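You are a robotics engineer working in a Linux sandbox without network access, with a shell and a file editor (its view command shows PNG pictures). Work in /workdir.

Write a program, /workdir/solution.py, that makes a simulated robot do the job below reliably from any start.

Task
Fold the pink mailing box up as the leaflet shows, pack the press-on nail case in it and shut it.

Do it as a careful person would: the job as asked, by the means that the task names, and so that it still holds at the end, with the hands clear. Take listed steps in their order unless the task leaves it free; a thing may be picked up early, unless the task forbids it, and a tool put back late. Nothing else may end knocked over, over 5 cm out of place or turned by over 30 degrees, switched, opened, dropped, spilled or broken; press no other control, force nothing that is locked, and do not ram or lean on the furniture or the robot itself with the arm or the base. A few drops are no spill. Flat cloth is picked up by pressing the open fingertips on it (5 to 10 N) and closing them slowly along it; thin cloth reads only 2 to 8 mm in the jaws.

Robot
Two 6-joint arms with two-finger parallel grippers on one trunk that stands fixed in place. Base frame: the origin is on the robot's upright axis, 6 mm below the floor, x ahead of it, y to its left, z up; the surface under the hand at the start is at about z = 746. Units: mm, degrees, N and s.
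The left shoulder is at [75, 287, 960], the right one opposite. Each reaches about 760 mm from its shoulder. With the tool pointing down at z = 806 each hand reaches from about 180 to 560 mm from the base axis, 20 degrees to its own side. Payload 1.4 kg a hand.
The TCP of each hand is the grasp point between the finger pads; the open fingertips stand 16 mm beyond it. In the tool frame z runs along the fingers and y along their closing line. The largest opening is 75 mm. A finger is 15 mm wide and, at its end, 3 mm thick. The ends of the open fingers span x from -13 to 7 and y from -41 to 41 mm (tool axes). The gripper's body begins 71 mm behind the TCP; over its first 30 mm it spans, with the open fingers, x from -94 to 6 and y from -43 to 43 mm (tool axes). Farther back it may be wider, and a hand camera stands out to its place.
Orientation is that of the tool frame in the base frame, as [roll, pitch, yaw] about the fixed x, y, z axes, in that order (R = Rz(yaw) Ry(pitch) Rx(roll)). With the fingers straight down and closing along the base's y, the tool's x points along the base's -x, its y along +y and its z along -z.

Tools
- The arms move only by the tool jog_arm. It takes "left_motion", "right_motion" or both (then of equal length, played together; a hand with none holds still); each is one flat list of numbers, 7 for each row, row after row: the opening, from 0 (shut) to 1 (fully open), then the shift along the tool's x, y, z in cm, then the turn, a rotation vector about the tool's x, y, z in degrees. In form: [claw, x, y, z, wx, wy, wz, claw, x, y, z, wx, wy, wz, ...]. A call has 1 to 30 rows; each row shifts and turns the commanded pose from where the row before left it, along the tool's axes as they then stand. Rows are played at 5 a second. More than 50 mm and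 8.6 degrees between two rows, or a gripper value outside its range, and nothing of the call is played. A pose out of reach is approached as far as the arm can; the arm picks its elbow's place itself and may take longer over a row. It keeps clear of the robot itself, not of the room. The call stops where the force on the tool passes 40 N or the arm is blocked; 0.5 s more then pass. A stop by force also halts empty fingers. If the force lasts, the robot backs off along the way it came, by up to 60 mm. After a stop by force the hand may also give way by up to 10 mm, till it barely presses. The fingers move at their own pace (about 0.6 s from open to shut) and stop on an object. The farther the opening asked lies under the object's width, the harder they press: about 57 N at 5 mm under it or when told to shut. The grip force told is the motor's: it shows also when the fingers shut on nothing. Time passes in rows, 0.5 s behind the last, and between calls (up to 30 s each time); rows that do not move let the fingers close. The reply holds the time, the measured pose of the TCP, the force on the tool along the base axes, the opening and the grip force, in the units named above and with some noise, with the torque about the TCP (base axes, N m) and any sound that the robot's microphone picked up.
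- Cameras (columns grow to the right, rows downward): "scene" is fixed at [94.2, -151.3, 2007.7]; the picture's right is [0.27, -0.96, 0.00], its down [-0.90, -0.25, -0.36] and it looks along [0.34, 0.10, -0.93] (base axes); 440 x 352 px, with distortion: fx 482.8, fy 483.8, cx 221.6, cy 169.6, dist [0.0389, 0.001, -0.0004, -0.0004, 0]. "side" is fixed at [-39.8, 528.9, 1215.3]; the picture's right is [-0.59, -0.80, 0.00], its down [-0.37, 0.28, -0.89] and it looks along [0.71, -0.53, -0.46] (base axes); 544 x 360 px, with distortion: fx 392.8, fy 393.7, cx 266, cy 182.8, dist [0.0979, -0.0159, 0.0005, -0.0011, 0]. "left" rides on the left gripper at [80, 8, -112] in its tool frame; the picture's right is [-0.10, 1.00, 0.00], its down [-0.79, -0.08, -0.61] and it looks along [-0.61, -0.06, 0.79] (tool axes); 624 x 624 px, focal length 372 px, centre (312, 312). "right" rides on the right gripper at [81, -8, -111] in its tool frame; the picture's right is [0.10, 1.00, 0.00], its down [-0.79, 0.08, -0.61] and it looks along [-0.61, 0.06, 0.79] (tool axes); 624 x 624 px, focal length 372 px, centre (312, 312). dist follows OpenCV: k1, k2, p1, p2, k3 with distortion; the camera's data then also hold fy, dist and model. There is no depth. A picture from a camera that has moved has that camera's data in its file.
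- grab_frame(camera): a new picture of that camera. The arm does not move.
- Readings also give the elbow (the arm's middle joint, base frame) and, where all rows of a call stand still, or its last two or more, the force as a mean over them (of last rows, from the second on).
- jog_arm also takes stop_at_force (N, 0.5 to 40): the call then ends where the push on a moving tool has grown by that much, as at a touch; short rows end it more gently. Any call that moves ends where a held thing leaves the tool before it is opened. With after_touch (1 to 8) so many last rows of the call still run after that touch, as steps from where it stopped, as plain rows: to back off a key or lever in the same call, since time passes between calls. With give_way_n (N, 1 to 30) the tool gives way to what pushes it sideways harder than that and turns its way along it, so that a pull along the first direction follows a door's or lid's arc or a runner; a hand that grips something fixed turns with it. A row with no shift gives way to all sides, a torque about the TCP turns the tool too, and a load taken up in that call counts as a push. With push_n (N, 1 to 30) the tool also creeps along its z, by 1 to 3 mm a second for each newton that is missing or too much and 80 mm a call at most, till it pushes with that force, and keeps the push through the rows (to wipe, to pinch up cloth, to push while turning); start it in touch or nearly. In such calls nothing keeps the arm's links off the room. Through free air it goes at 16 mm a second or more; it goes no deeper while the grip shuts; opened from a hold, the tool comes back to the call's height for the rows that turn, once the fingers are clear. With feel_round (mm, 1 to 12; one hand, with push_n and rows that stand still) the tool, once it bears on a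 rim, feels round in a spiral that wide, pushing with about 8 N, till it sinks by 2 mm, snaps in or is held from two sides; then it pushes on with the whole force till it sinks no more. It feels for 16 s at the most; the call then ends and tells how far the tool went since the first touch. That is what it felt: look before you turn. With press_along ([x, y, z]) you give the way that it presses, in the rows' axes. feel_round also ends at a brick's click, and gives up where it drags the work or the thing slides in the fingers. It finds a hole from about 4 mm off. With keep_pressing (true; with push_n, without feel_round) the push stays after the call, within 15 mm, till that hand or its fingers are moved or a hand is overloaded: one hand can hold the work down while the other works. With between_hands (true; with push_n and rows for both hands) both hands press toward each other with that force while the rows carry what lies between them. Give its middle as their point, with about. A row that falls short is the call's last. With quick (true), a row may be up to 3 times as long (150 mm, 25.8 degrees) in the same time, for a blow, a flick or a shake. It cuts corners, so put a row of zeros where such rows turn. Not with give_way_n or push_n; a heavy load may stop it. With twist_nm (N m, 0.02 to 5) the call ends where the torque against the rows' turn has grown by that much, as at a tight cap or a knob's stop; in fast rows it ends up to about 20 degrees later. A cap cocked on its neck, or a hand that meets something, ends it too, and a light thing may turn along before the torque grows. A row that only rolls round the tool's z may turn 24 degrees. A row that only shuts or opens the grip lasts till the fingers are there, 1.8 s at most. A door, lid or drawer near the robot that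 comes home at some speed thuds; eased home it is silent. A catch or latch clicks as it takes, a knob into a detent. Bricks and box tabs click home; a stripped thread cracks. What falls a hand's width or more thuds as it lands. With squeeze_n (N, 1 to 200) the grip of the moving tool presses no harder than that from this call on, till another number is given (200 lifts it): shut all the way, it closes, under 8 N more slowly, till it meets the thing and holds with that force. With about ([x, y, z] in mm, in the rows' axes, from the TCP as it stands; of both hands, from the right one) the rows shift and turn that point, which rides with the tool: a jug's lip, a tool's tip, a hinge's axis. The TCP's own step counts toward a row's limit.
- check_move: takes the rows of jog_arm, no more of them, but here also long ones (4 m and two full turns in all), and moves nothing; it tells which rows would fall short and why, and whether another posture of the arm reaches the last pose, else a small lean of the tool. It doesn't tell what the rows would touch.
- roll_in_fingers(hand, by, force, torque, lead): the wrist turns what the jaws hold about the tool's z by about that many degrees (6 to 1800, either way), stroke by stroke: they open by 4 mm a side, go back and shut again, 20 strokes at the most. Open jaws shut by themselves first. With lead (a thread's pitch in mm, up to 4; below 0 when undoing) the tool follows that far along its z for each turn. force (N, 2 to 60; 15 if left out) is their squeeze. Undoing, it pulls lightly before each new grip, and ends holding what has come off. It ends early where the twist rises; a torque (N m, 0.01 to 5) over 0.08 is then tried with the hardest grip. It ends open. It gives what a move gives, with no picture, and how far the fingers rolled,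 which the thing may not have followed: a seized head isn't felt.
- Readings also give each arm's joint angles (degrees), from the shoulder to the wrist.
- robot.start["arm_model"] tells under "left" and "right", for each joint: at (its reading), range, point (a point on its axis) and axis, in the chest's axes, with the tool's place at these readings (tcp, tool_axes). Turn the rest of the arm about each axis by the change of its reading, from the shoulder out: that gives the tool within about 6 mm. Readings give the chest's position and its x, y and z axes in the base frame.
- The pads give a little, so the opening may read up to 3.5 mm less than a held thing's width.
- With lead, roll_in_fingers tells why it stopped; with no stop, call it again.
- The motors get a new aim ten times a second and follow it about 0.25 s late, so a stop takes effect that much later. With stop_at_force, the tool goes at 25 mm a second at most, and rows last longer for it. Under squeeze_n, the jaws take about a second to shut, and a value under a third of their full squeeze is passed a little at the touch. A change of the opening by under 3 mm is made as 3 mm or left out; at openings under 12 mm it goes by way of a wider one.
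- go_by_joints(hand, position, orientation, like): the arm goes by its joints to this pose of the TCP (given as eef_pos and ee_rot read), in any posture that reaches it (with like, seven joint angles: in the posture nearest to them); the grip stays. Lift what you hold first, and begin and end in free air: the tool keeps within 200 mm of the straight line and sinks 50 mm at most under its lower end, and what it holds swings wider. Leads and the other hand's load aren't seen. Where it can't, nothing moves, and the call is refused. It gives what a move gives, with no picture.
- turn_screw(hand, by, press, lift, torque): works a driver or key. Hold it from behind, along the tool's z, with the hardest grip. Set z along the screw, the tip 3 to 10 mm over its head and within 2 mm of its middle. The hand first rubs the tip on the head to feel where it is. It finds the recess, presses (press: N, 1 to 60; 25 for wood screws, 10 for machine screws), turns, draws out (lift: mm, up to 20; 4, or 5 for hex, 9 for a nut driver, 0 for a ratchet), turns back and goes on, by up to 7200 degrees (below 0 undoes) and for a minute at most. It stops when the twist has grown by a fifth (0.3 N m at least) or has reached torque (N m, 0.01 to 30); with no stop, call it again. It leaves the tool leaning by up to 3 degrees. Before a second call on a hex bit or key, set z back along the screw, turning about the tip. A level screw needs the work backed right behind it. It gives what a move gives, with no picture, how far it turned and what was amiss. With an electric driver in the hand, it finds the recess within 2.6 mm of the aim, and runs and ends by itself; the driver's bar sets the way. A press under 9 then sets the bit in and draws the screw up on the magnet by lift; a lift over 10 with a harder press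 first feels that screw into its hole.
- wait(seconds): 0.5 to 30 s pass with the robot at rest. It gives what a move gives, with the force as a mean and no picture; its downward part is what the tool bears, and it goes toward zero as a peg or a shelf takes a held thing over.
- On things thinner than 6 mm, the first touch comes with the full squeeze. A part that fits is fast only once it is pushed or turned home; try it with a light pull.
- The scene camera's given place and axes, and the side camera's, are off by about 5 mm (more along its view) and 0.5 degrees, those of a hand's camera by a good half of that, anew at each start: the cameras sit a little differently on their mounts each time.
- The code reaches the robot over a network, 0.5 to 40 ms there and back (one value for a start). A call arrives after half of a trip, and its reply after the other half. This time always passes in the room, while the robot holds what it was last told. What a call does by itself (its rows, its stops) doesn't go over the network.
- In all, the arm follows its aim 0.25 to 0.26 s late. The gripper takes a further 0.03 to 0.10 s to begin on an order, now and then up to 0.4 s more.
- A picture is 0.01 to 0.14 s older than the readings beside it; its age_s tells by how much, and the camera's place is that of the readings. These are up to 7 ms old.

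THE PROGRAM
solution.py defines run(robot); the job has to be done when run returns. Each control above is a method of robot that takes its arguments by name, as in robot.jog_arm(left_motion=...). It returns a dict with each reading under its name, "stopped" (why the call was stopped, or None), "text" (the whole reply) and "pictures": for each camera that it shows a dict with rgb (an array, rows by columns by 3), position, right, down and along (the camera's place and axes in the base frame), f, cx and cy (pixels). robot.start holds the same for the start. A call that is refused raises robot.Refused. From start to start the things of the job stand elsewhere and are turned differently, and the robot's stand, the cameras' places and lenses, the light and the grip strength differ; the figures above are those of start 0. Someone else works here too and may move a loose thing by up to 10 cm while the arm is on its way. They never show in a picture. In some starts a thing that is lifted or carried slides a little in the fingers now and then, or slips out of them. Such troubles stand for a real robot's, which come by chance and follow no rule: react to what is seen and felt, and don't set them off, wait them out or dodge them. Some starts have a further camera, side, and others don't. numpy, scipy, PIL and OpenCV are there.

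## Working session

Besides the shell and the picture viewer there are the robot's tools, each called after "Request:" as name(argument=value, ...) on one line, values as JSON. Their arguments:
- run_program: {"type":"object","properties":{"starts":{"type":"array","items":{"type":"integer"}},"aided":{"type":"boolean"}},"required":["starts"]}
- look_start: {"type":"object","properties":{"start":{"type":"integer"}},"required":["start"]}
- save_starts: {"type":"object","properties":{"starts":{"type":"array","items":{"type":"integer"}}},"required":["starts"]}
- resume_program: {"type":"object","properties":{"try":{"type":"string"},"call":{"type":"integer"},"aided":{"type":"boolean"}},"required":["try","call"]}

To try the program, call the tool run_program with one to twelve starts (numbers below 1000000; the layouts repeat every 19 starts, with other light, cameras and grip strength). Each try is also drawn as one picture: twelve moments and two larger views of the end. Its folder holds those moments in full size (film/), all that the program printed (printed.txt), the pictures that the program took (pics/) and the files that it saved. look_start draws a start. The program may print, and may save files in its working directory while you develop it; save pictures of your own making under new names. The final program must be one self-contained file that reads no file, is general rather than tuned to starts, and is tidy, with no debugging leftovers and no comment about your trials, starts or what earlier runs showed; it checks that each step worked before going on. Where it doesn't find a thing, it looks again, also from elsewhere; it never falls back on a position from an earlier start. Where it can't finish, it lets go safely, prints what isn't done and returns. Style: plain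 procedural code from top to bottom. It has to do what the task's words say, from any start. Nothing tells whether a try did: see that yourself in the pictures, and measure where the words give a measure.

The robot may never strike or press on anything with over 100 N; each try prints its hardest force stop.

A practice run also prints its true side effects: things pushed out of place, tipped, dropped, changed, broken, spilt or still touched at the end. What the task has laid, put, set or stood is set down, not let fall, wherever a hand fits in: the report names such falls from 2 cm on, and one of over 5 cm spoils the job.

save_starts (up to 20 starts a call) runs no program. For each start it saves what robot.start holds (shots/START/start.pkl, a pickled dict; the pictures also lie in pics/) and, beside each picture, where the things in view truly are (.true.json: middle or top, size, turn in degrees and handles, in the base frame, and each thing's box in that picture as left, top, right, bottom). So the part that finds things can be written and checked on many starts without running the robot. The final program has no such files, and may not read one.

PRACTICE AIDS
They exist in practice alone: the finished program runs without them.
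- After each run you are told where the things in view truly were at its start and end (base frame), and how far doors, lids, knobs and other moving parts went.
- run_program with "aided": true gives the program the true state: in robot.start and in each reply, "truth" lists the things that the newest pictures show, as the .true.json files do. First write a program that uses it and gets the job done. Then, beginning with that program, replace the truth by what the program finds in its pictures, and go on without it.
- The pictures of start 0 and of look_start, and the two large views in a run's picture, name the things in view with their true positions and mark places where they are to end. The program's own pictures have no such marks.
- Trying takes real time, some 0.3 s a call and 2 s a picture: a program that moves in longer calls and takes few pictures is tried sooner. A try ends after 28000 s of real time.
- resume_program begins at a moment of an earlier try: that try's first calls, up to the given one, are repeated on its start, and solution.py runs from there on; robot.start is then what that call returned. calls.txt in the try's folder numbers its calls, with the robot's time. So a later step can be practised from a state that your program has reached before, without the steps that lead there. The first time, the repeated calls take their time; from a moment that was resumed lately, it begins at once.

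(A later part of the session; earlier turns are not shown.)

```bash
cd /workdir && cat src/b_see.py src/c_find.py
```

```text
# ---------------------------------------------------------------- the card

def mirrored(outline):
    return [(-x, y) for x, y in outline[::-1]]


def whole(half):
    return half + mirrored(half)


CARD = 3.0  # thickness
# name: parent, a point on the crease, the crease's axis, outline in the flat blank
PANELS = {
    'base': (None, None, None, whole([(86.5, -69), (86.5, 69)])),
    'front': ('base', (0, -69), (-1, 0), whole([(87.5, -112), (87.5, -69)])),
    'top': ('front', (0, -112), (-1, 0), whole([(84, -119), (84, -112)])),
    'inner': ('top', (0, -119), (-1, 0),
              whole([(29, -160), (31, -163), (64, -163), (66, -160), (81, -160), (83, -119)])),
    'back': ('base', (0, 69), (1, 0), whole([(86.5, 69), (86.5, 112)])),
    'lid': ('back', (0, 112), (1, 0), whole([(82.5, 112), (82.5, 240)])),
    'flap': ('lid', (0, 240), (1, 0), whole([(76.5, 240), (65.5, 275)])),
}
for sign, end, shape in ((1, 'R', list), (-1, 'L', mirrored)):
    PANELS['side' + end] = ('base', (sign * 86.5, 0), (0, -sign),
                            shape([(86.5, -65.7), (129.2, -65.7), (129.2, 65.7), (86.5, 65.7)]))
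    PANELS['fear' + end] = ('side' + end, (0, -65.7), (-1, 0),
                            shape([(89, -65.7), (89, -122), (117, -122), (127, -101.5), (127, -65.7)]))
    PANELS['bear' + end] = ('side' + end, (0, 65.7), (1, 0),
                            shape([(89, 65.7), (127, 65.7), (127, 97), (117, 116.3), (89, 116.3)]))
    PANELS['wing' + end] = ('lid', (sign * 82, 0), (0, -sign),
                            shape([(82.5, 118), (90.5, 120), (98, 126.3), (106, 136.5), (116.3, 155.5),
                                   (116.3, 219.7), (82.5, 233.3)]))
NAMES = list(PANELS)
SLOT = [(30, -64.2), (30, -60.5), (64.6, -60.5), (64.6, -64.2)]


def panel_edges():
    """Panel and end points of every edge, and whether it lies on a crease."""
    edges = []
    for name, outline in [(n, PANELS[n][3]) for n in NAMES] + [('base', SLOT), ('base', mirrored(SLOT))]:
        creases = [(p, axis) for n, (parent, p, axis, _) in PANELS.items() if parent and name in (n, parent)]
        for ends in np.array(list(zip(outline, outline[1:] + outline[:1])), float):
            creased = any(np.abs((ends - p) @ axis[::-1]).max() < 1 for p, axis in creases)
            edges.append((NAMES.index(name), *ends, creased))
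    return edges


def edge_samples():
    """Rows of panel, x, y, outward normal and whether on a crease, every 3 mm along the edges."""
    rows = []
    for k, a, b, creased in EDGES:
        count = max(1, int(norm(b - a) / (6 if creased else 3)))
        along = (b - a) / norm(b - a)
        rows += [(k, *(a + (b - a) * (i + .5) / count), along[1], -along[0], creased) for i in range(count)]
    return np.array(rows)


EDGES = panel_edges()
SAMPLES = edge_samples()


def frames(angles, o=ZERO, B=np.eye(3)):
    """Rotations and shifts that take each panel from the flat blank to where it stands."""
    Rs, ts = [B], [o]
    for name in NAMES[1:]:
        parent, p, axis, _ = PANELS[name]
        k, p = NAMES.index(parent), vec(*p, CARD / 2)
        Q = rx(axis[0] * angles[name]) if axis[0] else ry(axis[1] * angles[name])
        ts.append(ts[k] + Rs[k] @ (p - Q @ p))
        Rs.append(Rs[k] @ Q)
    return np.array(Rs), np.array(ts)


def place(F, k, points):
    return (F[0][k] @ points[..., None])[..., 0] + F[1][k]


def on_panel(name, point, **angles):
    """Where a point of the flat blank now is in the box frame, or would be at these angles."""
    return place(frames({**S.angle, **angles}), NAMES.index(name), vec(*point))


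# ---------------------------------------------------------------- cameras

# Weights on log colours, all blind to shade: pink is about zero on wood and greys, warm is high on wood
PINK, WARM, VIOLET = np.float32([[1, -2.3, 1.3], [1, 0, -1], [-.5, -.5, 1]])


def project(cam, P):
    d = P - cam['position']
    z = np.maximum(d @ cam['along'], 1)
    x, y = d @ cam['right'] / z, d @ cam['down'] / z
    stretch = distortion(cam, x * x + y * y)
    return np.stack([x * stretch * cam['f'] + cam['cx'], y * stretch * cam.get('fy', cam['f']) + cam['cy']], -1)


def distortion(cam, r2):
    return 1 + cam['dist'][0] * r2 + cam['dist'][1] * r2 * r2 if 'dist' in cam else 1


def sample(image, uv):
    uv = (uv - .5).astype(np.float32)
    return cv2.remap(image, uv[..., 0], uv[..., 1], cv2.INTER_LINEAR, borderMode=cv2.BORDER_REPLICATE)


def log_colours(cam):
    return np.log(cv2.GaussianBlur(cam['rgb'].astype(np.float32), (0, 0), .7) + 12)


def camera_shift(cam, p, R, opening):
    """How far a hand's camera sits from its given place, from the outline of the fingertips."""
    light = log_colours(cam).mean(-1)
    slopes, offsets = [], []
    for s in (1, -1):
        corners = ((6, 5.2, 0), (6, 2.5, 16), (6, 0, 16), (-6, 0, 16), (-24, 0, -3.6))
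        corners = p + np.array([(x, s * (opening / 2 + .7 + t), z) for x, t, z in corners]) @ R.T
        U = project(cam, corners)
        uv, across = [], []
        for a, b, count in zip(U, U[1:], (10, 6, 12, 10)):
            uv += [a + (b - a) * (i + .5) / count for i in range(count)]
            across += [(b - a)[::-1] * [1, -1] / norm(b - a)] * count
        uv, across = np.array(uv), np.array(across) * np.sign(-across[12][1])
        best = np.zeros(2)
        for span, step, gap, contrast in ((28, 1, 2, .6), (1.5, .125, 1, 2)):
            steps = np.arange(-span, span + .01, step)
            tries = best + np.stack(np.meshgrid(steps, steps), -1).reshape(-1, 1, 2)
            edge = sample(light, uv + tries + gap * across) - sample(light, uv + tries - gap * across)
            score = np.tanh(edge / contrast).mean(1)
            if gap > 1 and score.max() < .6:
                return None
            best = tries[score.argmax(), 0]
        slopes += list((project(cam, corners[1] - R.T) - project(cam, corners[1])).T)
        offsets += list(best)
    shift = np.linalg.lstsq(np.array(slopes), np.array(offsets), rcond=None)[0]
    return shift if np.abs(np.array(slopes) @ shift - offsets).max() < 1.5 else None


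def picture(name):
    """A new picture; a hand's camera is put where it truly is."""
    shot = S.robot.grab_frame(camera=name)['pictures'][name]
    cam = {key: np.array(value) if isinstance(value, (list, tuple)) else value for key, value in shot.items()}
    if name in HANDS:
        p, R = read_pose(name)
        shifts = S.shifts[name]
        if width(name) > 40 and len(shifts) < 5:
            shift = camera_shift(cam, p, R, width(name))
            if shift is not None:
                shifts.append(shift)
        local = R.T @ (cam['position'] - p) + (np.median(shifts, 0) if shifts else 0)
        p, Q = true_pose(name, joints(name))
        mount = Q @ rotation(S.x[ARM[name]][CAMERA])
        cam['position'] = p + Q @ TIP + mount @ (local - TIP)
        for key in ('right', 'down', 'along'):
            cam[key] = mount @ R.T @ cam[key]
    return cam


def hand_hulls(hand):
    """Convex pieces of a hand, in the base frame."""
    rings = (((-6, 6), 2.5, 16), ((-28, 6), 7, -8), ((-65, 6), 23, -46), ((-94, 7), 24, -52), ((-94, 7), 24, -71))
    hulls = [block((-94, 8), (-45, 45), (-66, -95)), block((-80, -8), (-36, 36), (-95, -200))]
    for s in (1, -1):
        finger = [block(xs, s * (width(hand) / 2 + vec(0, thick)), [z]) for xs, thick, z in rings]
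        hulls += [np.r_[a, b] for a, b in zip(finger, finger[1:])]
    p, R = true_pose(hand, joints(hand))
    return [p + hull @ R.T for hull in hulls]


def covered(cam, hulls, grow):
    mask = np.zeros(cam['rgb'].shape[:2], np.uint8)
    for hull in hulls:
        hull = hull[(hull - cam['position']) @ cam['along'] > 5]
        if len(hull) > 2:
            cv2.fillConvexPoly(mask, cv2.convexHull(project(cam, hull).clip(-3000, 3000).astype(np.int32)), 1)
    return cv2.dilate(mask, np.ones((2 * grow + 1,) * 2, np.uint8)).astype(np.float32)


def render(cam, F):
    """Where the camera should see pink (the panels' faces, not their cut edges or the slots), and how far off."""
    eye, (rows, cols) = cam['position'], cam['rgb'].shape[:2]
    faces = [(0, np.c_[slot, [CARD + .2] * 4], 0) for slot in (SLOT, mirrored(SLOT))]
    for k, name in enumerate(NAMES):
        outline = PANELS[name][3]
        near = CARD * (F[0][k][:, 2] @ (eye - F[1][k]) > CARD / 2)
        faces.append((k, np.c_[outline, [near] * len(outline)], 1))
    for k, a, b, creased in EDGES:
        if ((F[0][k].T @ (eye - F[1][k]))[:2] - a) @ [b[1] - a[1], a[0] - b[0]] > 0:
            faces.append((k, np.c_[[a, b, b, a], [0, 0, CARD, CARD]], creased))
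    pink, nearness = np.zeros((rows, cols), np.float32), np.zeros((rows, cols), np.float32)
    for k, corners, colour in faces:
        P = place(F, k, corners)
        normal = np.cross(P[1] - P[0], P[2] - P[0])
        plane = np.array([cam['right'], cam['down'], cam['along']]) @ normal / (normal @ (P[0] - eye) + 1e-9)
        depth, kept = (P - eye) @ cam['along'] - 20, []
        for i in range(len(P)):
            if depth[i - 1] * depth[i] < 0:
                kept.append(P[i] + (P[i - 1] - P[i]) * depth[i] / (depth[i] - depth[i - 1]))
            if depth[i] > 0:
                kept.append(P[i])
        if len(kept) < 3:
            continue
        inside = np.zeros((rows, cols), np.uint8)
        cv2.fillPoly(inside, [np.rint((project(cam, np.array(kept)) - .5) * 8).astype(np.int32)], 1, shift=3)
        x, y, w, h = cv2.boundingRect(inside)
        v, u = np.ogrid[y:y + h, x:x + w]
        here = plane[0] * (u - cam['cx']) / cam['f'] + plane[1] * (v - cam['cy']) / cam['f'] + plane[2]
        here = here.clip(1 / (depth.max() + 20), 1 / (max(depth.min(), 0) + 20))
        shows = (inside[y:y + h, x:x + w] > 0) & (here > nearness[y:y + h, x:x + w])
        pink[y:y + h, x:x + w][shows] = colour
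        nearness[y:y + h, x:x + w][shows] = here[shows]
    return pink, 1 / nearness.clip(1e-4)


def expected_edges(cam, F, hidden):
    """Points where a pink face ends in the picture: panel, place on it, pixel, way out, and if pink lies behind."""
    k, out = SAMPLES[:, 0].astype(int), np.c_[SAMPLES[:, 3:5], np.zeros(len(SAMPLES))]
    eye = ((cam['position'] - F[1])[:, None] @ F[0])[k, 0]
    near = np.c_[SAMPLES[:, 1:3], CARD * (eye[:, 2] > CARD / 2)]
    far = near * [1, 1, -1] + CARD * UP
    shows, creased = ((eye - near) * out).sum(1) > 0, SAMPLES[:, 5] > 0
    out, cut = out + (far - near) * shows[:, None], shows & ~creased
    near[shows & creased] = far[shows & creased]
    k, points, out = np.r_[k, k[cut]], np.r_[near, far[cut]], np.r_[out, -out[cut]]
    uv = project(cam, place(F, k, points))
    across = (project(cam, place(F, k, points + np.cross(UP, out))) - uv)[:, ::-1] * [1, -1]
    outward = project(cam, place(F, k, points + out)) - uv
    across *= (np.sign((across * outward).sum(1)) / (norm(across) + 1e-9))[:, None]
    both = uv[:, None] + vec(-3, 3)[:, None] * across[:, None]
    pink, depth = (sample(image, both) for image in render(cam, F))
    depth -= ((place(F, k, points) - cam['position']) @ cam['along'])[:, None]
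    over_pink = (pink[:, 1] > .7) & (np.abs(depth[:, 0]) < 6) & (depth[:, 1] > 15)
    keep = ((pink[:, 0] > .7) & ((pink[:, 1] < .3) | over_pink) & (sample(hidden, both).max(1) == 0)
            & (uv > 5).all(1) & (uv < vec(*hidden.shape[::-1]) - 5).all(1))
    return k[keep], points[keep], uv[keep], across[keep], over_pink[keep]


def fit_outline(cam, hidden, angles, free, prior, x, unsure):
    """Shift, turn and change of the free creases that best lay the card's edges on the picture.

    The search starts at x and ranges widely over the entries that are marked as unsure.
    """
    colours, (o, B), weight = log_colours(cam), box(), np.linalg.inv(prior)
    random = np.random.default_rng(0)

    def pose(x):
        moved = {name: angles[name] + change for name, change in zip(free, x[6:])}
        return frames({**angles, **moved}, o + x[:3], rotation(x[3:6]) @ B)

    for reach in (70, 25, 8, 4, 3):  # pixels searched on either side of each point
        k, points, uv, across, over_pink = expected_edges(cam, pose(x), hidden)
        if len(k) < 12:
            return None
        steps = np.arange(-reach - 1, reach + 2.)
        lines = uv[:, None] + np.arange(-reach - 3, reach + 4.)[:, None] * across[:, None]
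        c = sample(colours, lines)
        c = (c[:, :-4] + c[:, 1:-3] - c[:, 3:-1] - c[:, 4:]) / 2
        drop = np.where(over_pink[:, None], .35 * np.abs(c.mean(-1)), c @ PINK) * (sample(hidden, lines)[:, 2:-2] == 0)
        J = np.array([((project(cam, place(pose(x + .01 * e), k, points)) - uv) * across).sum(1) / .01
                      for e in np.eye(len(x))]).T
        each = np.arange(len(k))
        if reach > 10:  # a random search that narrows down
            strength = np.clip((drop - .04) / .12, 0, 1).astype(np.float32)
            tries = random.multivariate_normal(0 * x, prior * (reach / 70) ** 2, 3000) * unsure
            for blur in (6, 4, 3, 2, 1.5):
                field = cv2.dilate(strength, np.ones((1, 2 * int(blur / 2) + 1), np.uint8))
                field = cv2.GaussianBlur(field, (0, 1), blur / 2, sigmaY=.01)
                field[:, [0, -1]] = 0
                score = field[each, (np.rint(tries @ J.T).astype(int) + reach + 1).clip(0, 2 * reach + 2)].sum(1)
                best = tries[np.argsort(1.5 * ((x + tries) @ weight * (x + tries)).sum(1) - score)[:40]]
                spread = np.linalg.inv(J.T @ J * len(x) / len(J) / blur ** 2 + 4 * weight)
                tries = np.r_[best, np.repeat(best, 35, 0) + random.multivariate_normal(0 * x, spread, 1400)]
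            x = x + best[0]
            continue
        i = (np.minimum(drop, .3) * (1 - .5 * (steps / reach) ** 2) + .05 * drop)[:, 1:-1].argmax(1) + 1
        before, peak, after = drop[each, i - 1], drop[each, i], drop[each, i + 1]
        found = steps[i] + np.clip(.5 * (before - after) / np.minimum(before - 2 * peak + after, -1e-6), -.5, .5)
        trust, change = np.clip((peak - .04) / .1, 0, 1), 0 * x
        for scale in reach / vec(2, 3, 4, 5):
            w = .2 * trust / (1 + ((J @ change - found) / max(scale, .8)) ** 2) ** 2 / max(1, reach / 4) ** 2
            cov = np.linalg.inv(J.T @ (J * w[:, None]) + weight)
            change = cov @ (J.T @ (w * found) - weight @ x)
        x = x + change
    good = (np.abs(J @ change - found) < 2) & (trust > .3)
    hits, misses = (len(np.unique(uv[some] // 5, axis=0)) for some in (good, ~good))
    return SimpleNamespace(x=x, cov=cov, share=good[good | ~over_pink].mean(), count=good.sum(),
                           score=hits - misses - x[:6] @ weight[:6, :6] @ x[:6],
                           angles={name: angles[name] + change for name, change in zip(free, x[6:])})


def look(hand):
    """Update the estimate from a hand's camera.  Each of S.guesses names creases that may have moved."""
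    cam, guesses = picture(hand), S.guesses
    hidden = covered(cam, hand_hulls(LEFT) + hand_hulls(RIGHT) + S.cargo, 5)
    G, chance = apparent_motion(hand)
    free = [name for name in NAMES[1:]
            if name in guesses[0] or S.angle[name] > 5 or 'ear' in name and S.angle[PANELS[name][0]] > 55]
    guessed = np.array([False] * 6 + [name in guesses[0] for name in free])
    prior = np.diag(np.where(guessed, 8, 2.5) ** 2)

    def best_fit(*start):
        fits = [fit_outline(cam, hidden, {**S.angle, **guess}, free, prior, *start) for guess in guesses]
        return max(filter(None, fits), key=lambda fit: fit.score, default=None)

    for slide in (0, 15):
        loosen(slide, slide / 3)
        prior[:6, :6] = seen = G @ S.cov @ G.T + chance
        fit = best_fit(np.zeros(len(prior)), 1)
        if fit and guessed.any():
            fit = best_fit(fit.x * ~guessed, guessed)
        if fit and fit.share > .68:
            break
    S.dev.looked(hand, cam, hidden, fit)  #dev
    if fit is None or fit.share < .5 or fit.count < 20:
        return False
    gain = S.cov @ G.T @ np.linalg.inv(seen)
    S.x = S.x + gain @ fit.x[:6]
    S.cov = S.cov - gain @ (seen - fit.cov[:6, :6]) @ gain.T
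    S.cov[ARM[hand], ARM[hand]] += np.diag((.02 * ARM_SPREAD) ** 2)
    S.angle.update(fit.angles)
    S.guesses, S.doubts = [{}], guesses if guesses[0] else S.doubts
    S.looks[hand] += 1
    return True


# ---------------------------------------------------------------- searching the table

WORKSPACE = vec(480, 30), 480  # middle and half width of the part of the table that the hands get to
HOME = vec(410, 50, 15)  # x, y and yaw of the box at which both hands reach all its parts
CASE = vec(112, 54, 22)
NO_EDGES = (vec(1, 0), 0), (vec(-1, 0), -700)


def top_view(cam, height, middle, half, mm):
    """A level grid (columns along x, rows along y) with its colours and where it is in view."""
    steps = np.arange(-half, half + .1, mm)
    P = np.stack(np.meshgrid(middle[0] + steps, middle[1] + steps, box()[0][2] + height), -1)[:, :, 0]
    uv = project(cam, P)
    seen = ((uv > 2) & (uv < vec(*cam['rgb'].shape[1::-1]) - 2)).all(-1) & (norm(P[..., :2]) < 860)
    seen &= sample(covered(cam, hand_hulls(LEFT) + hand_hulls(RIGHT), 3), uv) == 0
    return P, sample(log_colours(cam), uv), seen


def panel_hulls(F):
    return [place(F, k, np.array([(*corner, CARD / 2) for corner in PANELS[name][3]])) for k, name in enumerate(NAMES)]


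def find_box(cam):
    """Lay the card's silhouette, as it is folded now, on the pink in a picture taken from afar."""
    P, colours, seen = top_view(cam, 0, *WORKSPACE, 4)
    if seen.sum() < 1000:
        return False
    pink = colours @ PINK - np.percentile(log_colours(cam) @ PINK, 70)
    card = np.float32((np.interp(pink, (0, .2, .55, .75), (0, 1, 1, 0)) - .5) * seen)
    sight, found = box()[0] - cam['position'], []
    turns = np.arange(-180, 180, 2) if S.angle['front'] < 45 else np.arange(-70, 71, 2)
    for yaw, guess in itertools.product(S.x[BOX][3] + turns, S.guesses):
        shape = np.zeros((151, 151), np.float32)
        for hull in panel_hulls(frames({**S.angle, **guess}, ZERO, rz(yaw))):
            flat = (hull - hull[:, 2:] * sight / sight[2])[:, :2]
            cv2.fillPoly(shape, [np.rint(2 * flat + 600).astype(np.int32)], 1, shift=3)
        _, match, _, (u, v) = cv2.minMaxLoc(cv2.filter2D(card, -1, shape, borderType=cv2.BORDER_CONSTANT))
        found.append((match, match / shape.sum(), *P[v, u, :2], yaw))
    _, score, x, y, yaw = max(found)
    S.dev.score = score  #dev
    if score < .1:
        return False
    S.x[BOX] = x, y, S.x[BOX][2], yaw
    loosen(15, 3)
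    return True


def find_case(cam, middle, half):
    """Middle and heading of the case: a band of red nails with a violet one near each end, on a pale card."""
    P, colours, seen = top_view(cam, 13, middle, half, 2)
    layers, size = np.dstack([(colours @ PINK).clip(-.3, 1.2), colours @ WARM, colours @ VIOLET, seen]), len(P)

    def best_at(yaw):
        turn = cv2.getRotationMatrix2D((size // 2, size // 2), float(yaw), 1)
        turned = cv2.blur(cv2.warpAffine(layers, turn, (size, size)), (3, 7))
        pink, warm, violet, shown = cv2.split(cv2.blur(turned, (15, 1)))
        most_violet = cv2.dilate(turned[..., 2], np.ones((1, 9)))

        def part(layer, x, y):
            return np.roll(layer, (-y // 2, -x // 2), (0, 1))

        band = {x: (part(pink, x, 2) + part(pink, x, 10)) / 2 + part(shown, x, 6) - 1 for x in (-32, 0, 32)}
        contrasts = [band[x] - part(pink, x, y) for x in band for y in (-14, 26)]
        contrasts += [band[x] - part(pink, 2 * x, 6) + .1 for x in (-32, 32)]
        hues = [part(warm, x, -36) - part(warm, x, -16) + .2 for x in (-36, 36)]
        plain = np.maximum(part(violet, 0, 6), part(violet, 0, -14))
        hues += [part(most_violet, -36, 6) + part(most_violet, 36, 6) - 2 * plain - .1]
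        contrasts += list(np.minimum(hues, .6))
        _, score, _, uv = cv2.minMaxLoc(np.minimum(2 * np.min(contrasts, 0), .4) + np.mean(contrasts, 0))
        return (score, *(P[0, 0, :2] + 2 * cv2.invertAffineTransform(turn) @ [*uv, 1]), yaw)

    rough = max(map(best_at, range(0, 360, 10)))[-1]
    score, *pose = max(map(best_at, range(rough - 6, rough + 7)))
    S.dev.score = score  #dev
    blurred = cam['position'][2] - box()[0][2] > 600
    return vec(*pose) if score > (.6 if blurred else .74) else None


def find_edges(cam):
    """The table's front edge and the foot of what stands behind the card, as (inward normal, offset)."""
    P, colours, seen = top_view(cam, 0, HOME[:2], 420, 4)
    card = panel_hulls(frames(S.angle, *box()))
    corners = np.concatenate(card)[:, :2]
    seen &= sample(covered(cam, card, 7), project(cam, P)) == 0
    seen &= cv2.erode(colours[..., 0], np.ones((5, 5))) > np.median(colours[seen][:, 0]) - .7
    seen &= P[..., 0] > PLATE_X + 68
    slopes = np.stack(np.gradient(np.dstack([colours @ WARM, colours @ PINK, colours.mean(-1)]), axis=(1, 0)), -1)[seen]
    slopes = slopes / np.maximum(norm(slopes), .08)[..., None]

    def sharpest(headings, strength, inside):
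        found = []
        for heading in headings:
            normal = vec(cos(heading), sin(heading))
            start = (inside @ normal).min() + 20
            row = ((start - P[seen][:, :2] @ normal) / 4).astype(int).clip(0, 90)
            sums = np.array([np.convolve(np.bincount(row, s, 91)[1:-1], (-1, -1, 0, 1, 2, 1, 0, -1, -1), 'same')
                             for s in (slopes @ normal).T])
            step = strength(sums.T)
            found.append((step.max(), heading, start - 4 * step.argmax() - 6))
        _, heading, offset = max(found)
        return heading, (vec(cos(heading), sin(heading)), offset)

    heading, back = sharpest(range(115, 246), lambda sums: sums[:, 0], corners)
    nearest = HOME[:2] + back[0] * (400 + back[1] - HOME[:2] @ back[0])
    return sharpest(range(heading - 202, heading - 157), norm, np.r_[corners, [nearest]])[1], back
```

```bash
cd /workdir && cat src/e_shift.py src/g_case.py; cat dev.py; cat whole.py; cat build.sh final.sh; cat ridge.py
```

```text
# ---------------------------------------------------------------- finding and shifting the work

MIDDLE = vec(0, 56, 0)  # of the flat blank
OUTLINE = whole([(64, -163), (127, -115), (127, 110), (116, 220), (65, 275)])
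OVER_TRAY, OVER_LID = 120, 210  # travelling heights
FRONT_VIEW = vec(-45, -110, 105), lean(-90, -55, 10)


def frame_of(pose):
    return vec(*pose[:2], box()[0][2]), rz(pose[2])


def seen_from_box(pose, p, R=DOWN):
    """A tool pose that is given in the frame of a thing at (x, y, yaw), in the box frame."""
    (o, B), (origin, axes) = box(), frame_of(pose)
    return B.T @ (origin + axes @ p - o), B.T @ axes @ R


def views(hand, targets, count):
    """Poses, as unlike each other as may be, from which a hand's camera looks down on the targets."""
    poses = [(target - R @ vec(0, 0, 88), R) for target in targets
             for R in (rz(yaw) @ ry(tilt) @ rx(fan) @ DOWN
                       for yaw in range(0, 360, 30) for tilt in (-20, 15) for fan in (-25, 0, 25))]
    poses = [(p, R, q) for p, R in poses for q, margin in [posture(hand, p, R)]
             if margin > 8 and all(room(hand, above) > 25 for above in column(hand, q))]
    chosen = sorted(poses, key=lambda pose: norm((pose[2] - PARKED)[4:]) + 60 * pose[1][2, 0])[:1]
    while poses and len(chosen) < count:
        chosen.append(max(poses, key=lambda pose: min(norm((pose[2] - q) * [1, 1, 1, 1, 1, .5]) for _, _, q in chosen)))
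    return [pose[:2] for pose in chosen]


def pictures_of_table():
    """The scene camera's picture with the arms aside, then the hand cameras' from here and there."""
    for hand in HANDS:
        park(hand)
    yield picture('scene')
    for hand in (RIGHT, LEFT):
        for x, y in ((380, 250), (520, 250), (500, 60), (350, 60)):
            p, R = seen_from_box((x, y * SIDE[hand], 0), 200 * UP, stick(180, (x - 420) / 6))
            if room(hand, posture(hand, p, R)[0]) > 25:
                travel(hand, p, R, 75)
                yield picture(hand)
        park(hand)


def locate_box():
    """Find the box afresh: first from afar, then from near."""
    for cam in pictures_of_table():
        if find_box(cam):
            if S.edges is NO_EDGES:
                S.edges = find_edges(cam)
            lid_up = S.height == OVER_LID
            hand = RIGHT if lid_up or box()[0][1] < 0 else LEFT
            park(OTHER[hand])
            for p, R in [FRONT_VIEW] if lid_up else views(hand, [ZERO, MIDDLE, 2 * MIDDLE], 2):
                travel(hand, p, R, 75)
                if look(hand):
                    return True
    return False


def survey(hand):
    """Look the blank over from several sides, which shows the arm's errors."""
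    if S.looks[hand] >= 5:
        return True
    park(OTHER[hand])
    seen = []
    for p, R in views(hand, block([0], (-60, 60, 160), [0]), 5):
        travel(hand, p, R, 75)
        seen.append(look(hand))
    return sum(seen) >= len(seen) - 1


def fitted(pose, support, extent):
    """The pose, shifted a little if need be to keep `support` on the table and `extent` off what stands behind."""
    shifts = block(range(-40, 41, 4), range(-80, 81, 4), [0])
    cost = ((shifts / [30, 70, 1]) ** 2).sum(1)
    for (normal, offset), points in zip(S.edges, (support, extent)):
        gap = (pose + shifts)[:, :2] @ normal + (np.array(points) @ rz(pose[2])[:2, :2].T @ normal).min() - offset
        cost += ((30 - gap).clip(0) / 15) ** 2
    return pose + shifts[cost.argmin()]


# ---------------------------------------------------------------- the case

GRIP = vec(0, 0, 8)  # where the fingertips go, in the case's frame


def note_case(case):
    """Keep the case's pose, and leave it out of the looks at the box."""
    p = seen_from_box(case, ZERO)[0]
    S.case, S.packed = case, abs(p[0]) < 45 and abs(p[1]) < 45 and S.angle['front'] > 80
    origin, axes = frame_of(case)
    S.cargo = [] if S.packed else [origin + block((-.5, .5), (-.5, .5), (0, 1)) * (CASE + 4) @ axes.T]


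def locate_case(*cams):
    """Find the case in these pictures or else in new ones, passing over places where a near look has missed it."""
    for cam in itertools.chain(cams, pictures_of_table()):
        case = find_case(cam, *WORKSPACE)
        if case is not None and all(norm(case[:2] - spot) > 20 for spot in S.missed):
            return note_case(case)
    S.missed = []
    raise Balked('the case is nowhere to be seen')


def hover_over_case(hand, p, R, opening):
    """Go to a pose in the case's frame, till a look from there shows the case where it is expected."""
    park(OTHER[hand])
    for move in (travel, go, go, go):
        move(hand, *seen_from_box(S.case, p, R), opening)
        case = find_case(picture(hand), S.case[:2], 190)
        S.missed = [*S.missed, S.case[:2]] if case is None else []
        need(case is not None, 'the case is not where it was')
        case[2] = S.case[2] + wrap(case[2] - S.case[2], 180)
        shift = case - S.case
        note_case(case)
        print('  case', hand[0], '%.2f' % S.dev.score, shift, S.dev.case_error())  #dev
        if norm(shift) < 15:
            return
        need(posture(hand, *seen_from_box(case, p, R))[1] > 0, 'the case has moved out of reach')
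    raise Balked('the case does not keep still')


def grip_ways():
    return [(hand, R, abs(fan) / 8 + abs(a) / 2, [(GRIP, R), (GRIP + 55 * UP, R)]) for hand in HANDS
            for fan in range(-40, 41, 10) for a in (0, 6, -6) for flip in (1, -1) for R in [lean(90, a, fan, flip)]]


def shift_case(keep_clear, reach):
    """Slide the case away from these points, and if asked into reach.  False if it lies well as it is."""
    spots = frame_of(S.case)[0] + block(range(-200, 201, 10), range(-200, 201, 10), [0])
    offsets = np.abs((keep_clear - spots[:, None]) @ rz(S.case[2]))[..., :2] - CASE[:2] / 2
    lack = (25 - offsets.max(-1).min(-1)).clip(0)
    for normal, offset in S.edges:
        lack += (min(offset + 80, S.case[:2] @ normal) - spots[:, :2] @ normal).clip(0)
    if reach:
        lack += (5 - rate(grip_ways(), spots, rz(S.case[2])).max(0)).clip(0)
    if lack[len(spots) // 2] < 4:
        return False
    spot = spots[(10 * cv2.blur(lack.reshape(41, 41), (5, 5)).ravel() + norm(spots[:, :2] - S.case[:2])).argmin()]

    def stations():
        return np.linspace(S.case, [*spot[:2], S.case[2]], int(norm(spot[:2] - S.case[:2]) / 12) + 2)

    p = (CASE[2] - 2) * UP
    ways = [(hand, R, a / 8, [(p, R)]) for hand in HANDS for out in range(0, 360, 15)
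            for a in (0, 20, 32, 42, 50) for flip in (1, -1) for R in [lean(out, a, 0, flip)]]
    hand, R, count = longest_way(ways, stations())
    print('  shift case', S.case, spot, hand, count, R[:, 2])  #dev
    need(count > 1, 'the case is out of reach')
    hover_over_case(hand, p + 45 * UP, R, 75)
    poses = [seen_from_box(station, p, R) for station in stations()[:count]]
    path(hand, opening=0, wait=3)
    path(hand, poses[0][0] + 4 * UP, poses[0][1], mm=8)
    path(hand, *poses[0], force=-4 * UP, rows=4)
    for pose in poses + 2 * poses[-1:]:
        path(hand, *pose, force=-4 * UP, rows=1)
    path(hand, rows=2, wait=1)
    go(hand, poses[-1][0] + 50 * UP)
    locate_case()
    return True


def clear_the_table():
    """Get the case out of the way of the blank and of the hands that fold it."""
    locate_case()
    start = S.x[BOX][[0, 1, 3]]
    start[2] = HOME[2] + wrap(start[2] - HOME[2])
    blank = SAMPLES[::8, 1:4] * [1, 1, 0] - MIDDLE
    middles = np.linspace(start + rz(start[2]) @ MIDDLE, HOME + rz(HOME[2]) @ MIDDLE, 12)
    swept = [frame_of(pose)[0] + blank @ rz(pose[2]).T for pose in middles]
    hands = frame_of(HOME)[0] + block((-110, -60, -10), (-180, -230), [0]) @ rz(HOME[2]).T
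    return not all(shift_case(np.concatenate(swept + [hands]), False) for _ in range(2))


def pack_case():
    """Take the case across its width and set it down in the middle of the box."""
    locate_case()
    if S.packed:
        return True
    card = place(frames(S.angle, *box()), SAMPLES[::5, 0].astype(int), SAMPLES[::5, 1:4] * [1, 1, 0])
    need(not all(shift_case(card, True) for _ in range(3)), 'the case cannot be brought into reach')
    ways, (o, B) = grip_ways(), box()
    inside = np.array([rate(ways, o, B @ rz(turn)) for turn in (0, 180)])
    best = np.minimum(rate(ways, *frame_of(S.case)), inside.max(0) + 3).argmax()
    hand, R = ways[best][:2]
    grip = GRIP + R @ [0, 0, 6] * [1, 1, 0]
    hover_over_case(hand, grip + 32 * UP, R, 75)
    p, turn = seen_from_box(S.case, grip)[0], rz(180 * inside[:, best].argmax())
    path(hand, *seen_from_box(S.case, grip + 24 * UP, R))
    path(hand, p, mm=10, wait=1)
    go(hand, opening=0, wait=5, squeeze=20)
    need(abs(width(hand) - CASE[1]) < 6, 'the case is not in the fingers')
    S.cargo, S.carrier, goal = [], hand, turn @ grip + [0, 6, CARD]
    lift = 55 if p[1] < 70 else 150  # over the walls, or over the raised lid
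    path(hand, p + (lift + CARD) * UP, mm=20)
    path(hand, goal + lift * UP, turn @ R, mm=25)
    path(hand, goal, mm=10)
    go(hand, goal, force=-3 * UP, rows=2, wait=1)
    need(at(hand)[2] < goal[2] + 10, 'the case does not go down into the box')
    S.carrier = None
    path(hand, opening=72, rows=2, wait=3)
    go(hand, goal + 70 * UP, mm=20)
    loosen(3, 1)
    locate_case(picture(hand))
    print('  packed %.2f' % S.dev.score, seen_from_box(S.case, ZERO)[0], S.dev.case_error())  #dev
    return S.packed
import os,sys,pickle,numpy as np,cv2
os.system('sh /workdir/build.sh') if 0 else None
import main
from main import *
np.set_printoptions(precision=1,suppress=True,linewidth=200)
TRUE={'front':'front wall','top':'wall top','inner':'inner wall','back':'back wall','lid':'lid','flap':'lid flap'}
for n,w in (('L','left'),('R','right')): TRUE.update({'side'+n:w+' side','fear'+n:w+' front ear','bear'+n:w+' back ear','wing'+n:w+' lid wing'})
class Spy:
    def __init__(s,robot): s.r=robot; s.n=0; s.T={}; s.log=[]; s.Refused=robot.Refused; s.start=robot.start; s.note(robot.start)
    def note(s,r):
        for t in r.get('truth',[]): s.T[t['name'].replace('pink mailing box ','')]=t
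    def __getattr__(s,k):
        def call(**kw):
            s.n+=1; r=getattr(s.r,k)(**kw); s.note(r)
            if k!='grab_frame': s.log.append({'n':s.n,**{k:v for k,v in r.items() if k!='pictures'}})
            for key in r:
                if 'sound' in key or 'hear' in key or 'micro' in key: print('  SOUND',s.n,key,r[key])
            return r
        return call
class Dev:
    s=''; verbose=0; keep=1; troubles=0; patience=3
    def s2(d,t,h=RIGHT): s2('  '+t,h)
    def s4(d,t): s4('  '+str(t))
    def case_error(d):
        c=S.robot.T.get('press-on nail case')
        return np.r_[S.case[:2]-c['centre'][:2],wrap(S.case[2]-c['yaw'],180)] if c else ''
    def angles(d): return {n:S.robot.T[t]['now'] if t in S.robot.T else 0 for n,t in TRUE.items()}
    def truebox(d):
        T=S.robot.T
        if not T: return np.zeros(4)
        p=vec(*T['back wall']['pivot'])-T['front wall']['pivot']; return np.r_[vec(*T['pink mailing box']['centre'])-1.5*UP,atan2(p[1],p[0])-90]
    def add(d,t): d.s+=' '+t
    def flush(d,t): print(t,d.s); d.s=''
    def state(d,*tag):
        print(*tag,'#%d'%S.robot.n,d.truebox().round(),'est',(S.x[BOX]-d.truebox()).round(),' '.join('%s=%.0f(%.0f)'%(n,a,S.angle[n]) for n,a in d.angles().items() if max(abs(a),abs(S.angle[n]))>2.5))
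    def looked(d,hand,cam,hidden,f):
        im=cam['rgb'][...,::-1].copy(); n=S.robot.n
        if d.keep: pickle.dump(dict(hand=hand,cam={k:v for k,v in cam.items() if k!='rgb'},true=d.angles(),S=snapshot(),reply={k:v for k,v in S.reply.items() if k!='pictures'}),open('look%03d.pkl'%n,'wb'))
        if f:
            o,B=box()
            for u in expected_edges(cam,frames({**S.angle,**f.angles},o+f.x[:3],rotation(f.x[3:6])@B),hidden)[2]: cv2.circle(im,tuple(((u-.5)*4).round().astype(int)),4,(0,255,0),-1,cv2.LINE_AA,2)
        cv2.imwrite('look%03d.jpg'%n,im[::-1,::-1] if hand in HANDS else im)
        if not f: print('  look',n,'none')
        elif d.verbose or f.share<.62 or f.count<45: print('  look',n,hand[0],'%.2f %d'%(f.share,f.count),f.x[:6])
def snapshot(): return {k:v for k,v in S.__dict__.items() if k not in('robot','reply','dev')}
def mark(name,loud=0): pickle.dump((S.robot.n,S.robot.T,snapshot()),open(name+'.pkl','wb')); (S.dev.state('MARK',name) if loud else print('  MARK',name,S.robot.n))
def save(): pickle.dump(S.robot.log,open('log.pkl','wb')); open('dev.txt','w').write('\n'.join(LOG)+'\n')
Dev.mark=staticmethod(mark)
def begin(robot,state=None):
    S.dev=Dev(); spy=Spy(robot)
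    if not state: return set_up(spy)
    S.robot=spy; S.reply=robot.start
    S.edges,S.carrier,S.packed,S.clicked,S.guesses,S.doubts,S.looks=NO_EDGES,None,False,False,[{}],[{}],dict.fromkeys(HANDS,9)
    S.robot.n,T,d=pickle.load(open('/workdir/runs/'+state+'.pkl','rb')); S.__dict__.update(d); S.robot.T={**T,**S.robot.T}
    if 'strain' not in d: S.strain=dict.fromkeys(HANDS,0)
    if 'last' not in d: S.last={h:(S.q[h],S.opening[h]) for h in HANDS}
def todo(a=0,b=99,patience=3):
    import traceback
    S.dev.patience=patience
    try:
        for i,st in enumerate(main.steps()):
            if a<=i<b: attempt(*st); mark('s%d'%i); S.dev.state('  done',st[0])
    except Exception as e:
        if not isinstance(e,SystemError): loud(traceback.format_exc()[-700:])
    save()
import builtins
LOG=[]
def loud(*a): builtins.print(*a); LOG.append(' '.join(map(str,a)))
def quiet(*a):
    t=' '.join(map(str,a)); LOG.append(t)
    if not t.startswith('  '): builtins.print(t[:200])
main.print=quiet
def s2(tag,hand=RIGHT):
    A=S.dev.angles(); print(tag,'w%.0f'%width(hand),'F',S.force[hand].dot(box()[1]).round(),'| %.0f %.0f %.0f | s %.0f %.0f e %.0f %.0f'%tuple(A[n] for n in ('front','top','inner','sideL','sideR','fearL','fearR')),S.dev.truebox()[[0,1,3]].round())
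def s4(tag):
    A=S.dev.angles(); print(tag,'| b %.0f l %.0f f %.0f w %.0f %.0f e %.0f %.0f s %.0f %.0f t %.0f'%tuple(A[n] for n in ('back','lid','flap','wingL','wingR','bearL','bearR','sideL','sideR','top')),S.dev.truebox().round())
print=quiet

_play=main.play
def trace(names,every=2,hands=HANDS,zmax=60):
    def play(hand,squeeze=None):
        Q=S.queue
        if hand not in hands or min(S_z(hand,q) for q,_ in Q)>zmax: return _play(hand,squeeze)
        for i in range(0,len(Q),every):
            S.queue=Q[i:i+every]; _play(hand,squeeze); A=S.dev.angles()
            print('    ',S.robot.n,hand[0],at(hand).round(),'w%.0f'%width(hand),' '.join('%.0f'%A[n] for n in names),'F',(box()[1].T@S.reply[hand+'_wrist_force']).round())
    main.play=play if names else _play
def S_z(hand,q):
    p,R=true_pose(hand,q); return (p+R@TIP-box()[0])[2]
def guard(f):
    def run(robot):
        import traceback
        try: f(robot)
        except Exception: loud(traceback.format_exc()[-500:])
        save()
    return run
import sys; sys.path.insert(0,'/workdir')
from dev import *
@guard
def run(robot):
    begin(robot); todo(0,99,4); let_go(); s4('end')
cat /workdir/src/[a-z]_*.py > /workdir/main.py
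sh /workdir/build.sh; grep -v '#dev$' /workdir/main.py > /workdir/final.py
awk 'length>120{print FILENAME": "FNR": "length}' /workdir/final.py
python3 -m pyflakes /workdir/final.py 2>&1 | head
python3 - <<'P'
import re,collections
t=open('/workdir/final.py').read(); compile(t,'f','exec'); C=collections.Counter(re.findall(r'\w+',t))
print('once:',[n for n in re.findall(r'def (\w+)',t)+re.findall(r'\b[A-Z][A-Z_]+\b',t) if C[n]==1],'dev' in C,len(t.splitlines()))
P
import sys; sys.path.insert(0,'/workdir')
from dev import *
@guard
def run(robot):
    begin(robot,'106_start88/pinched')
    off=vec(*map(float,open('/workdir/tmp/off.txt').read().split()))
    real=main.look
    def look(hand):
        r=real(hand); S.x[BOX][:3]+=box()[1]@off; main.look=real; return r
    main.look=look
    r=main.press_tabs_home()
    for l in list(LOG):
        if 'press' in l or 'SOUND' in l: builtins.print(l[:66])
    s4('end %s %s'%(off,r))
```

View /workdir/runs/111_start106/film.png

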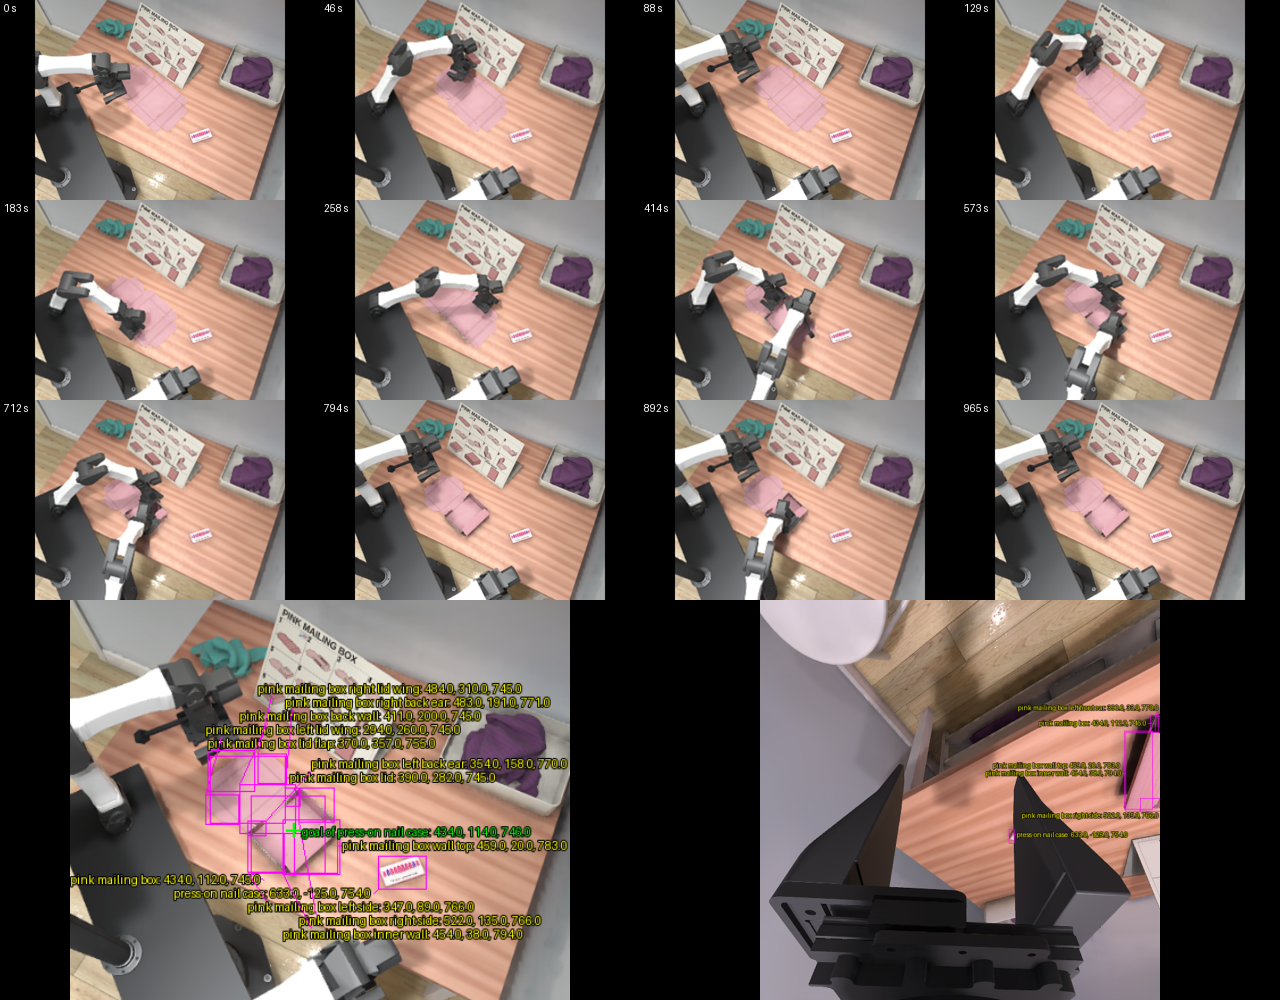

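```bash
cd /workdir && head -12 runs/111_start106/calls.txt | cut -c1-250; wc -l runs/111_start106/calls.txt; ls runs/111_start106/pics | grep png | tr '\n' ' '; cat runs/111_start106/pics/$(ls runs/111_start106/pics | grep json | sed -n 30p); cat t30.py; cat t24.py; cat mont.py
```

```text
1 0.8 s go_by_joints
2 1.5 s go_by_joints
3 2.9 s jog_arm
4 4.4 s jog_arm
5 4.4 s grab_frame
6 8.2 s jog_arm
7 8.2 s grab_frame
8 10.6 s jog_arm
9 10.6 s grab_frame
10 17.4 s jog_arm
11 18.1 s jog_arm
12 18.1 s grab_frame
406 runs/111_start106/calls.txt
000_left.png 000_right.png 000_scene.png 000_side.png 005_scene.png 007_left.png 010_left.png 014_left.png 018_left.png 022_left.png 026_left.png 030_right.png 033_right.png 037_right.png 041_right.png 044_right.png 046_scene.png 048_left.png 061_left.png 071_left.png 081_left.png 084_left.png 089_left.png 091_left.png 103_left.png 113_left.png 122_left.png 136_left.png 138_left.png 149_left.png 158_left.png 167_left.png 181_left.png 184_right.png 189_left.png 192_left.png 195_left.png 199_left.png 204_left.png 209_right.png 213_right.png 215_right.png 219_right.png 223_left.png 228_left.png 231_right.png 242_right.png 250_right.png 259_right.png 262_left.png 267_left.png 269_left.png 272_right.png 300_left.png 326_right.png 328_scene.png 330_left.png 332_left.png 335_right.png 349_scene.png 351_left.png 353_left.png 357_left.png 359_left.png 362_right.png 380_scene.png 382_left.png 384_left.png 387_right.png 401_scene.png 403_left.png 405_left.png 408_right.png 426_scene.png 428_left.png 430_left.png 434_left.png 436_left.png 439_right.png {"position": [495.4, 231.4, 911.8], "right": [0.9809, 0.1935, 0.0191], "down": [0.1115, -0.6401, 0.7602], "along": [0.1593, -0.7435, -0.6495], "f": 372.5, "cx": 312.0, "cy": 312.0, "age_s": 0.019}import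 glob,re,numpy as np
top=dict(zip(range(76,95),[90.4,90.9,84.2,88.0,91.1,90.7,87.3,90.2,88.0,88.3,89.0,84.4,81.8,90.9,89.5,88.3,88.7,90.5,88.6]))
for s in sorted(top,key=top.get):
    d=glob.glob('runs/10[45]_start%d'%s)[0]
    L=[l.split() for l in open(d+'/calls.txt')]
    t=np.array([float(l[1]) for l in L]); dt=np.diff(t,prepend=0)
    i=[i for i in range(150,len(L)-8) if np.abs(dt[i:i+6]-[3.0,2.6,1.6,1.1,2.0,0]).max()<.35]
    i=i[0] if i else None
    print(s,top[s],i,' '.join('%.1f'%dt[k] if L[k][3]=='jog_arm' else L[k][3][:2] for k in range(i+6,i+28)) if i else '')
from t23 import *
import sys
S.x[BOX][2]=738
ims=[]
for f in sys.argv[1:]:
    cam=load(f); k=find_case(cam,*WORKSPACE); print(f,'%.2f'%S.dev.score,k)
    im=cam['rgb'][...,::-1].copy()
    if k is not None:
        P=vec(*k[:2],751)+np.array([(-56,-27,0),(56,-27,0),(56,27,0),(-56,27,0)])@rz(k[2]).T
        cv2.polylines(im,[project(cam,P).astype(np.int32)],True,(0,255,0))
    ims.append(cv2.resize(im,(500,500)))
cv2.imwrite('tmp/a.png',np.hstack(ims))
import sys,cv2,numpy as np,glob,os
# mont.py out cols scale files...
def mont(files,out,cols=3,scale=1.0,rot=False,crop=None,label=True):
    ims=[]
    for f in files:
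        im=cv2.imread(f) if isinstance(f,str) else f.copy()
        if crop: im=im[crop[1]:crop[3],crop[0]:crop[2]]
        if rot: im=im[::-1,::-1].copy()
        im=cv2.resize(im,None,fx=scale,fy=scale,interpolation=cv2.INTER_CUBIC if scale>1 else cv2.INTER_AREA)
        if label and isinstance(f,str): cv2.putText(im,os.path.basename(f)[:-4],(3,14),0,0.5,(0,255,255),1)
        ims.append(im)
    H=max(i.shape[0] for i in ims); W=max(i.shape[1] for i in ims)
    ims=[np.pad(i,((0,H-i.shape[0]),(0,W-i.shape[1]),(0,0))) for i in ims]
    while len(ims)%cols: ims.append(np.zeros_like(ims[0]))
    cv2.imwrite(out,np.vstack([np.hstack(ims[i:i+cols]) for i in range(0,len(ims),cols)]))
if __name__=='__main__':
    mont(sys.argv[4:],sys.argv[1],int(sys.argv[2]),float(sys.argv[3]))
```

```bash
cd /workdir && python3 - <<'P'
import numpy as np
L=[l.split() for l in open('runs/111_start106/calls.txt')]
t=np.array([float(l[1]) for l in L]); dt=np.diff(t,prepend=0)
print(' '.join('%s:%s'%(L[k][0],'%.1f'%dt[k] if L[k][3]=='jog_arm' else L[k][3][:2]) for k in range(235,345)))
P
cd runs/111_start106/pics; python3 /workdir/mont.py /workdir/tmp/a.png 3 0.7 269_left.png 272_right.png 300_left.png 326_right.png 332_left.png 335_right.png
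```

```text
236:3.9 237:4.0 238:3.9 239:4.0 240:3.9 241:4.0 242:3.9 243:4.0 244:3.9 245:4.0 246:4.0 247:3.9 248:4.0 249:3.9 250:4.0 251:3.9 252:3.0 253:2.3 254:2.2 255:1.1 256:2.5 257:gr 258:7.3 259:1.5 260:3.2 261:1.7 262:1.8 263:2.1 264:1.8 265:2.5 266:1.8 267:1.7 268:2.3 269:1.9 270:1.8 271:1.7 272:1.8 273:1.7 274:3.2 275:3.1 276:3.2 277:3.1 278:6.2 279:1.5 280:3.2 281:gr 282:4.2 283:gr 284:4.8 285:gr 286:4.8 287:gr 288:3.6 289:6.8 290:gr 291:3.5 292:1.8 293:1.6 294:3.9 295:3.0 296:2.4 297:1.5 298:1.2 299:1.9 300:3.4 301:1.7 302:4.0 303:gr 304:4.4 305:gr 306:7.5 307:gr 308:5.0 309:1.6 310:2.3 311:gr 312:3.5 313:gr 314:3.5 315:6.6 316:gr 317:3.5 318:1.7 319:2.3 320:go 321:go 322:0.9 323:0.8 324:3.9 325:3.0 326:2.3 327:1.6 328:1.1 329:2.0 330:3.5 331:1.8 332:3.9 333:gr 334:4.6 335:gr 336:5.0 337:gr 338:3.5 339:6.6 340:gr 341:3.6 342:1.8 343:1.6 344:3.9 345:3.0
```

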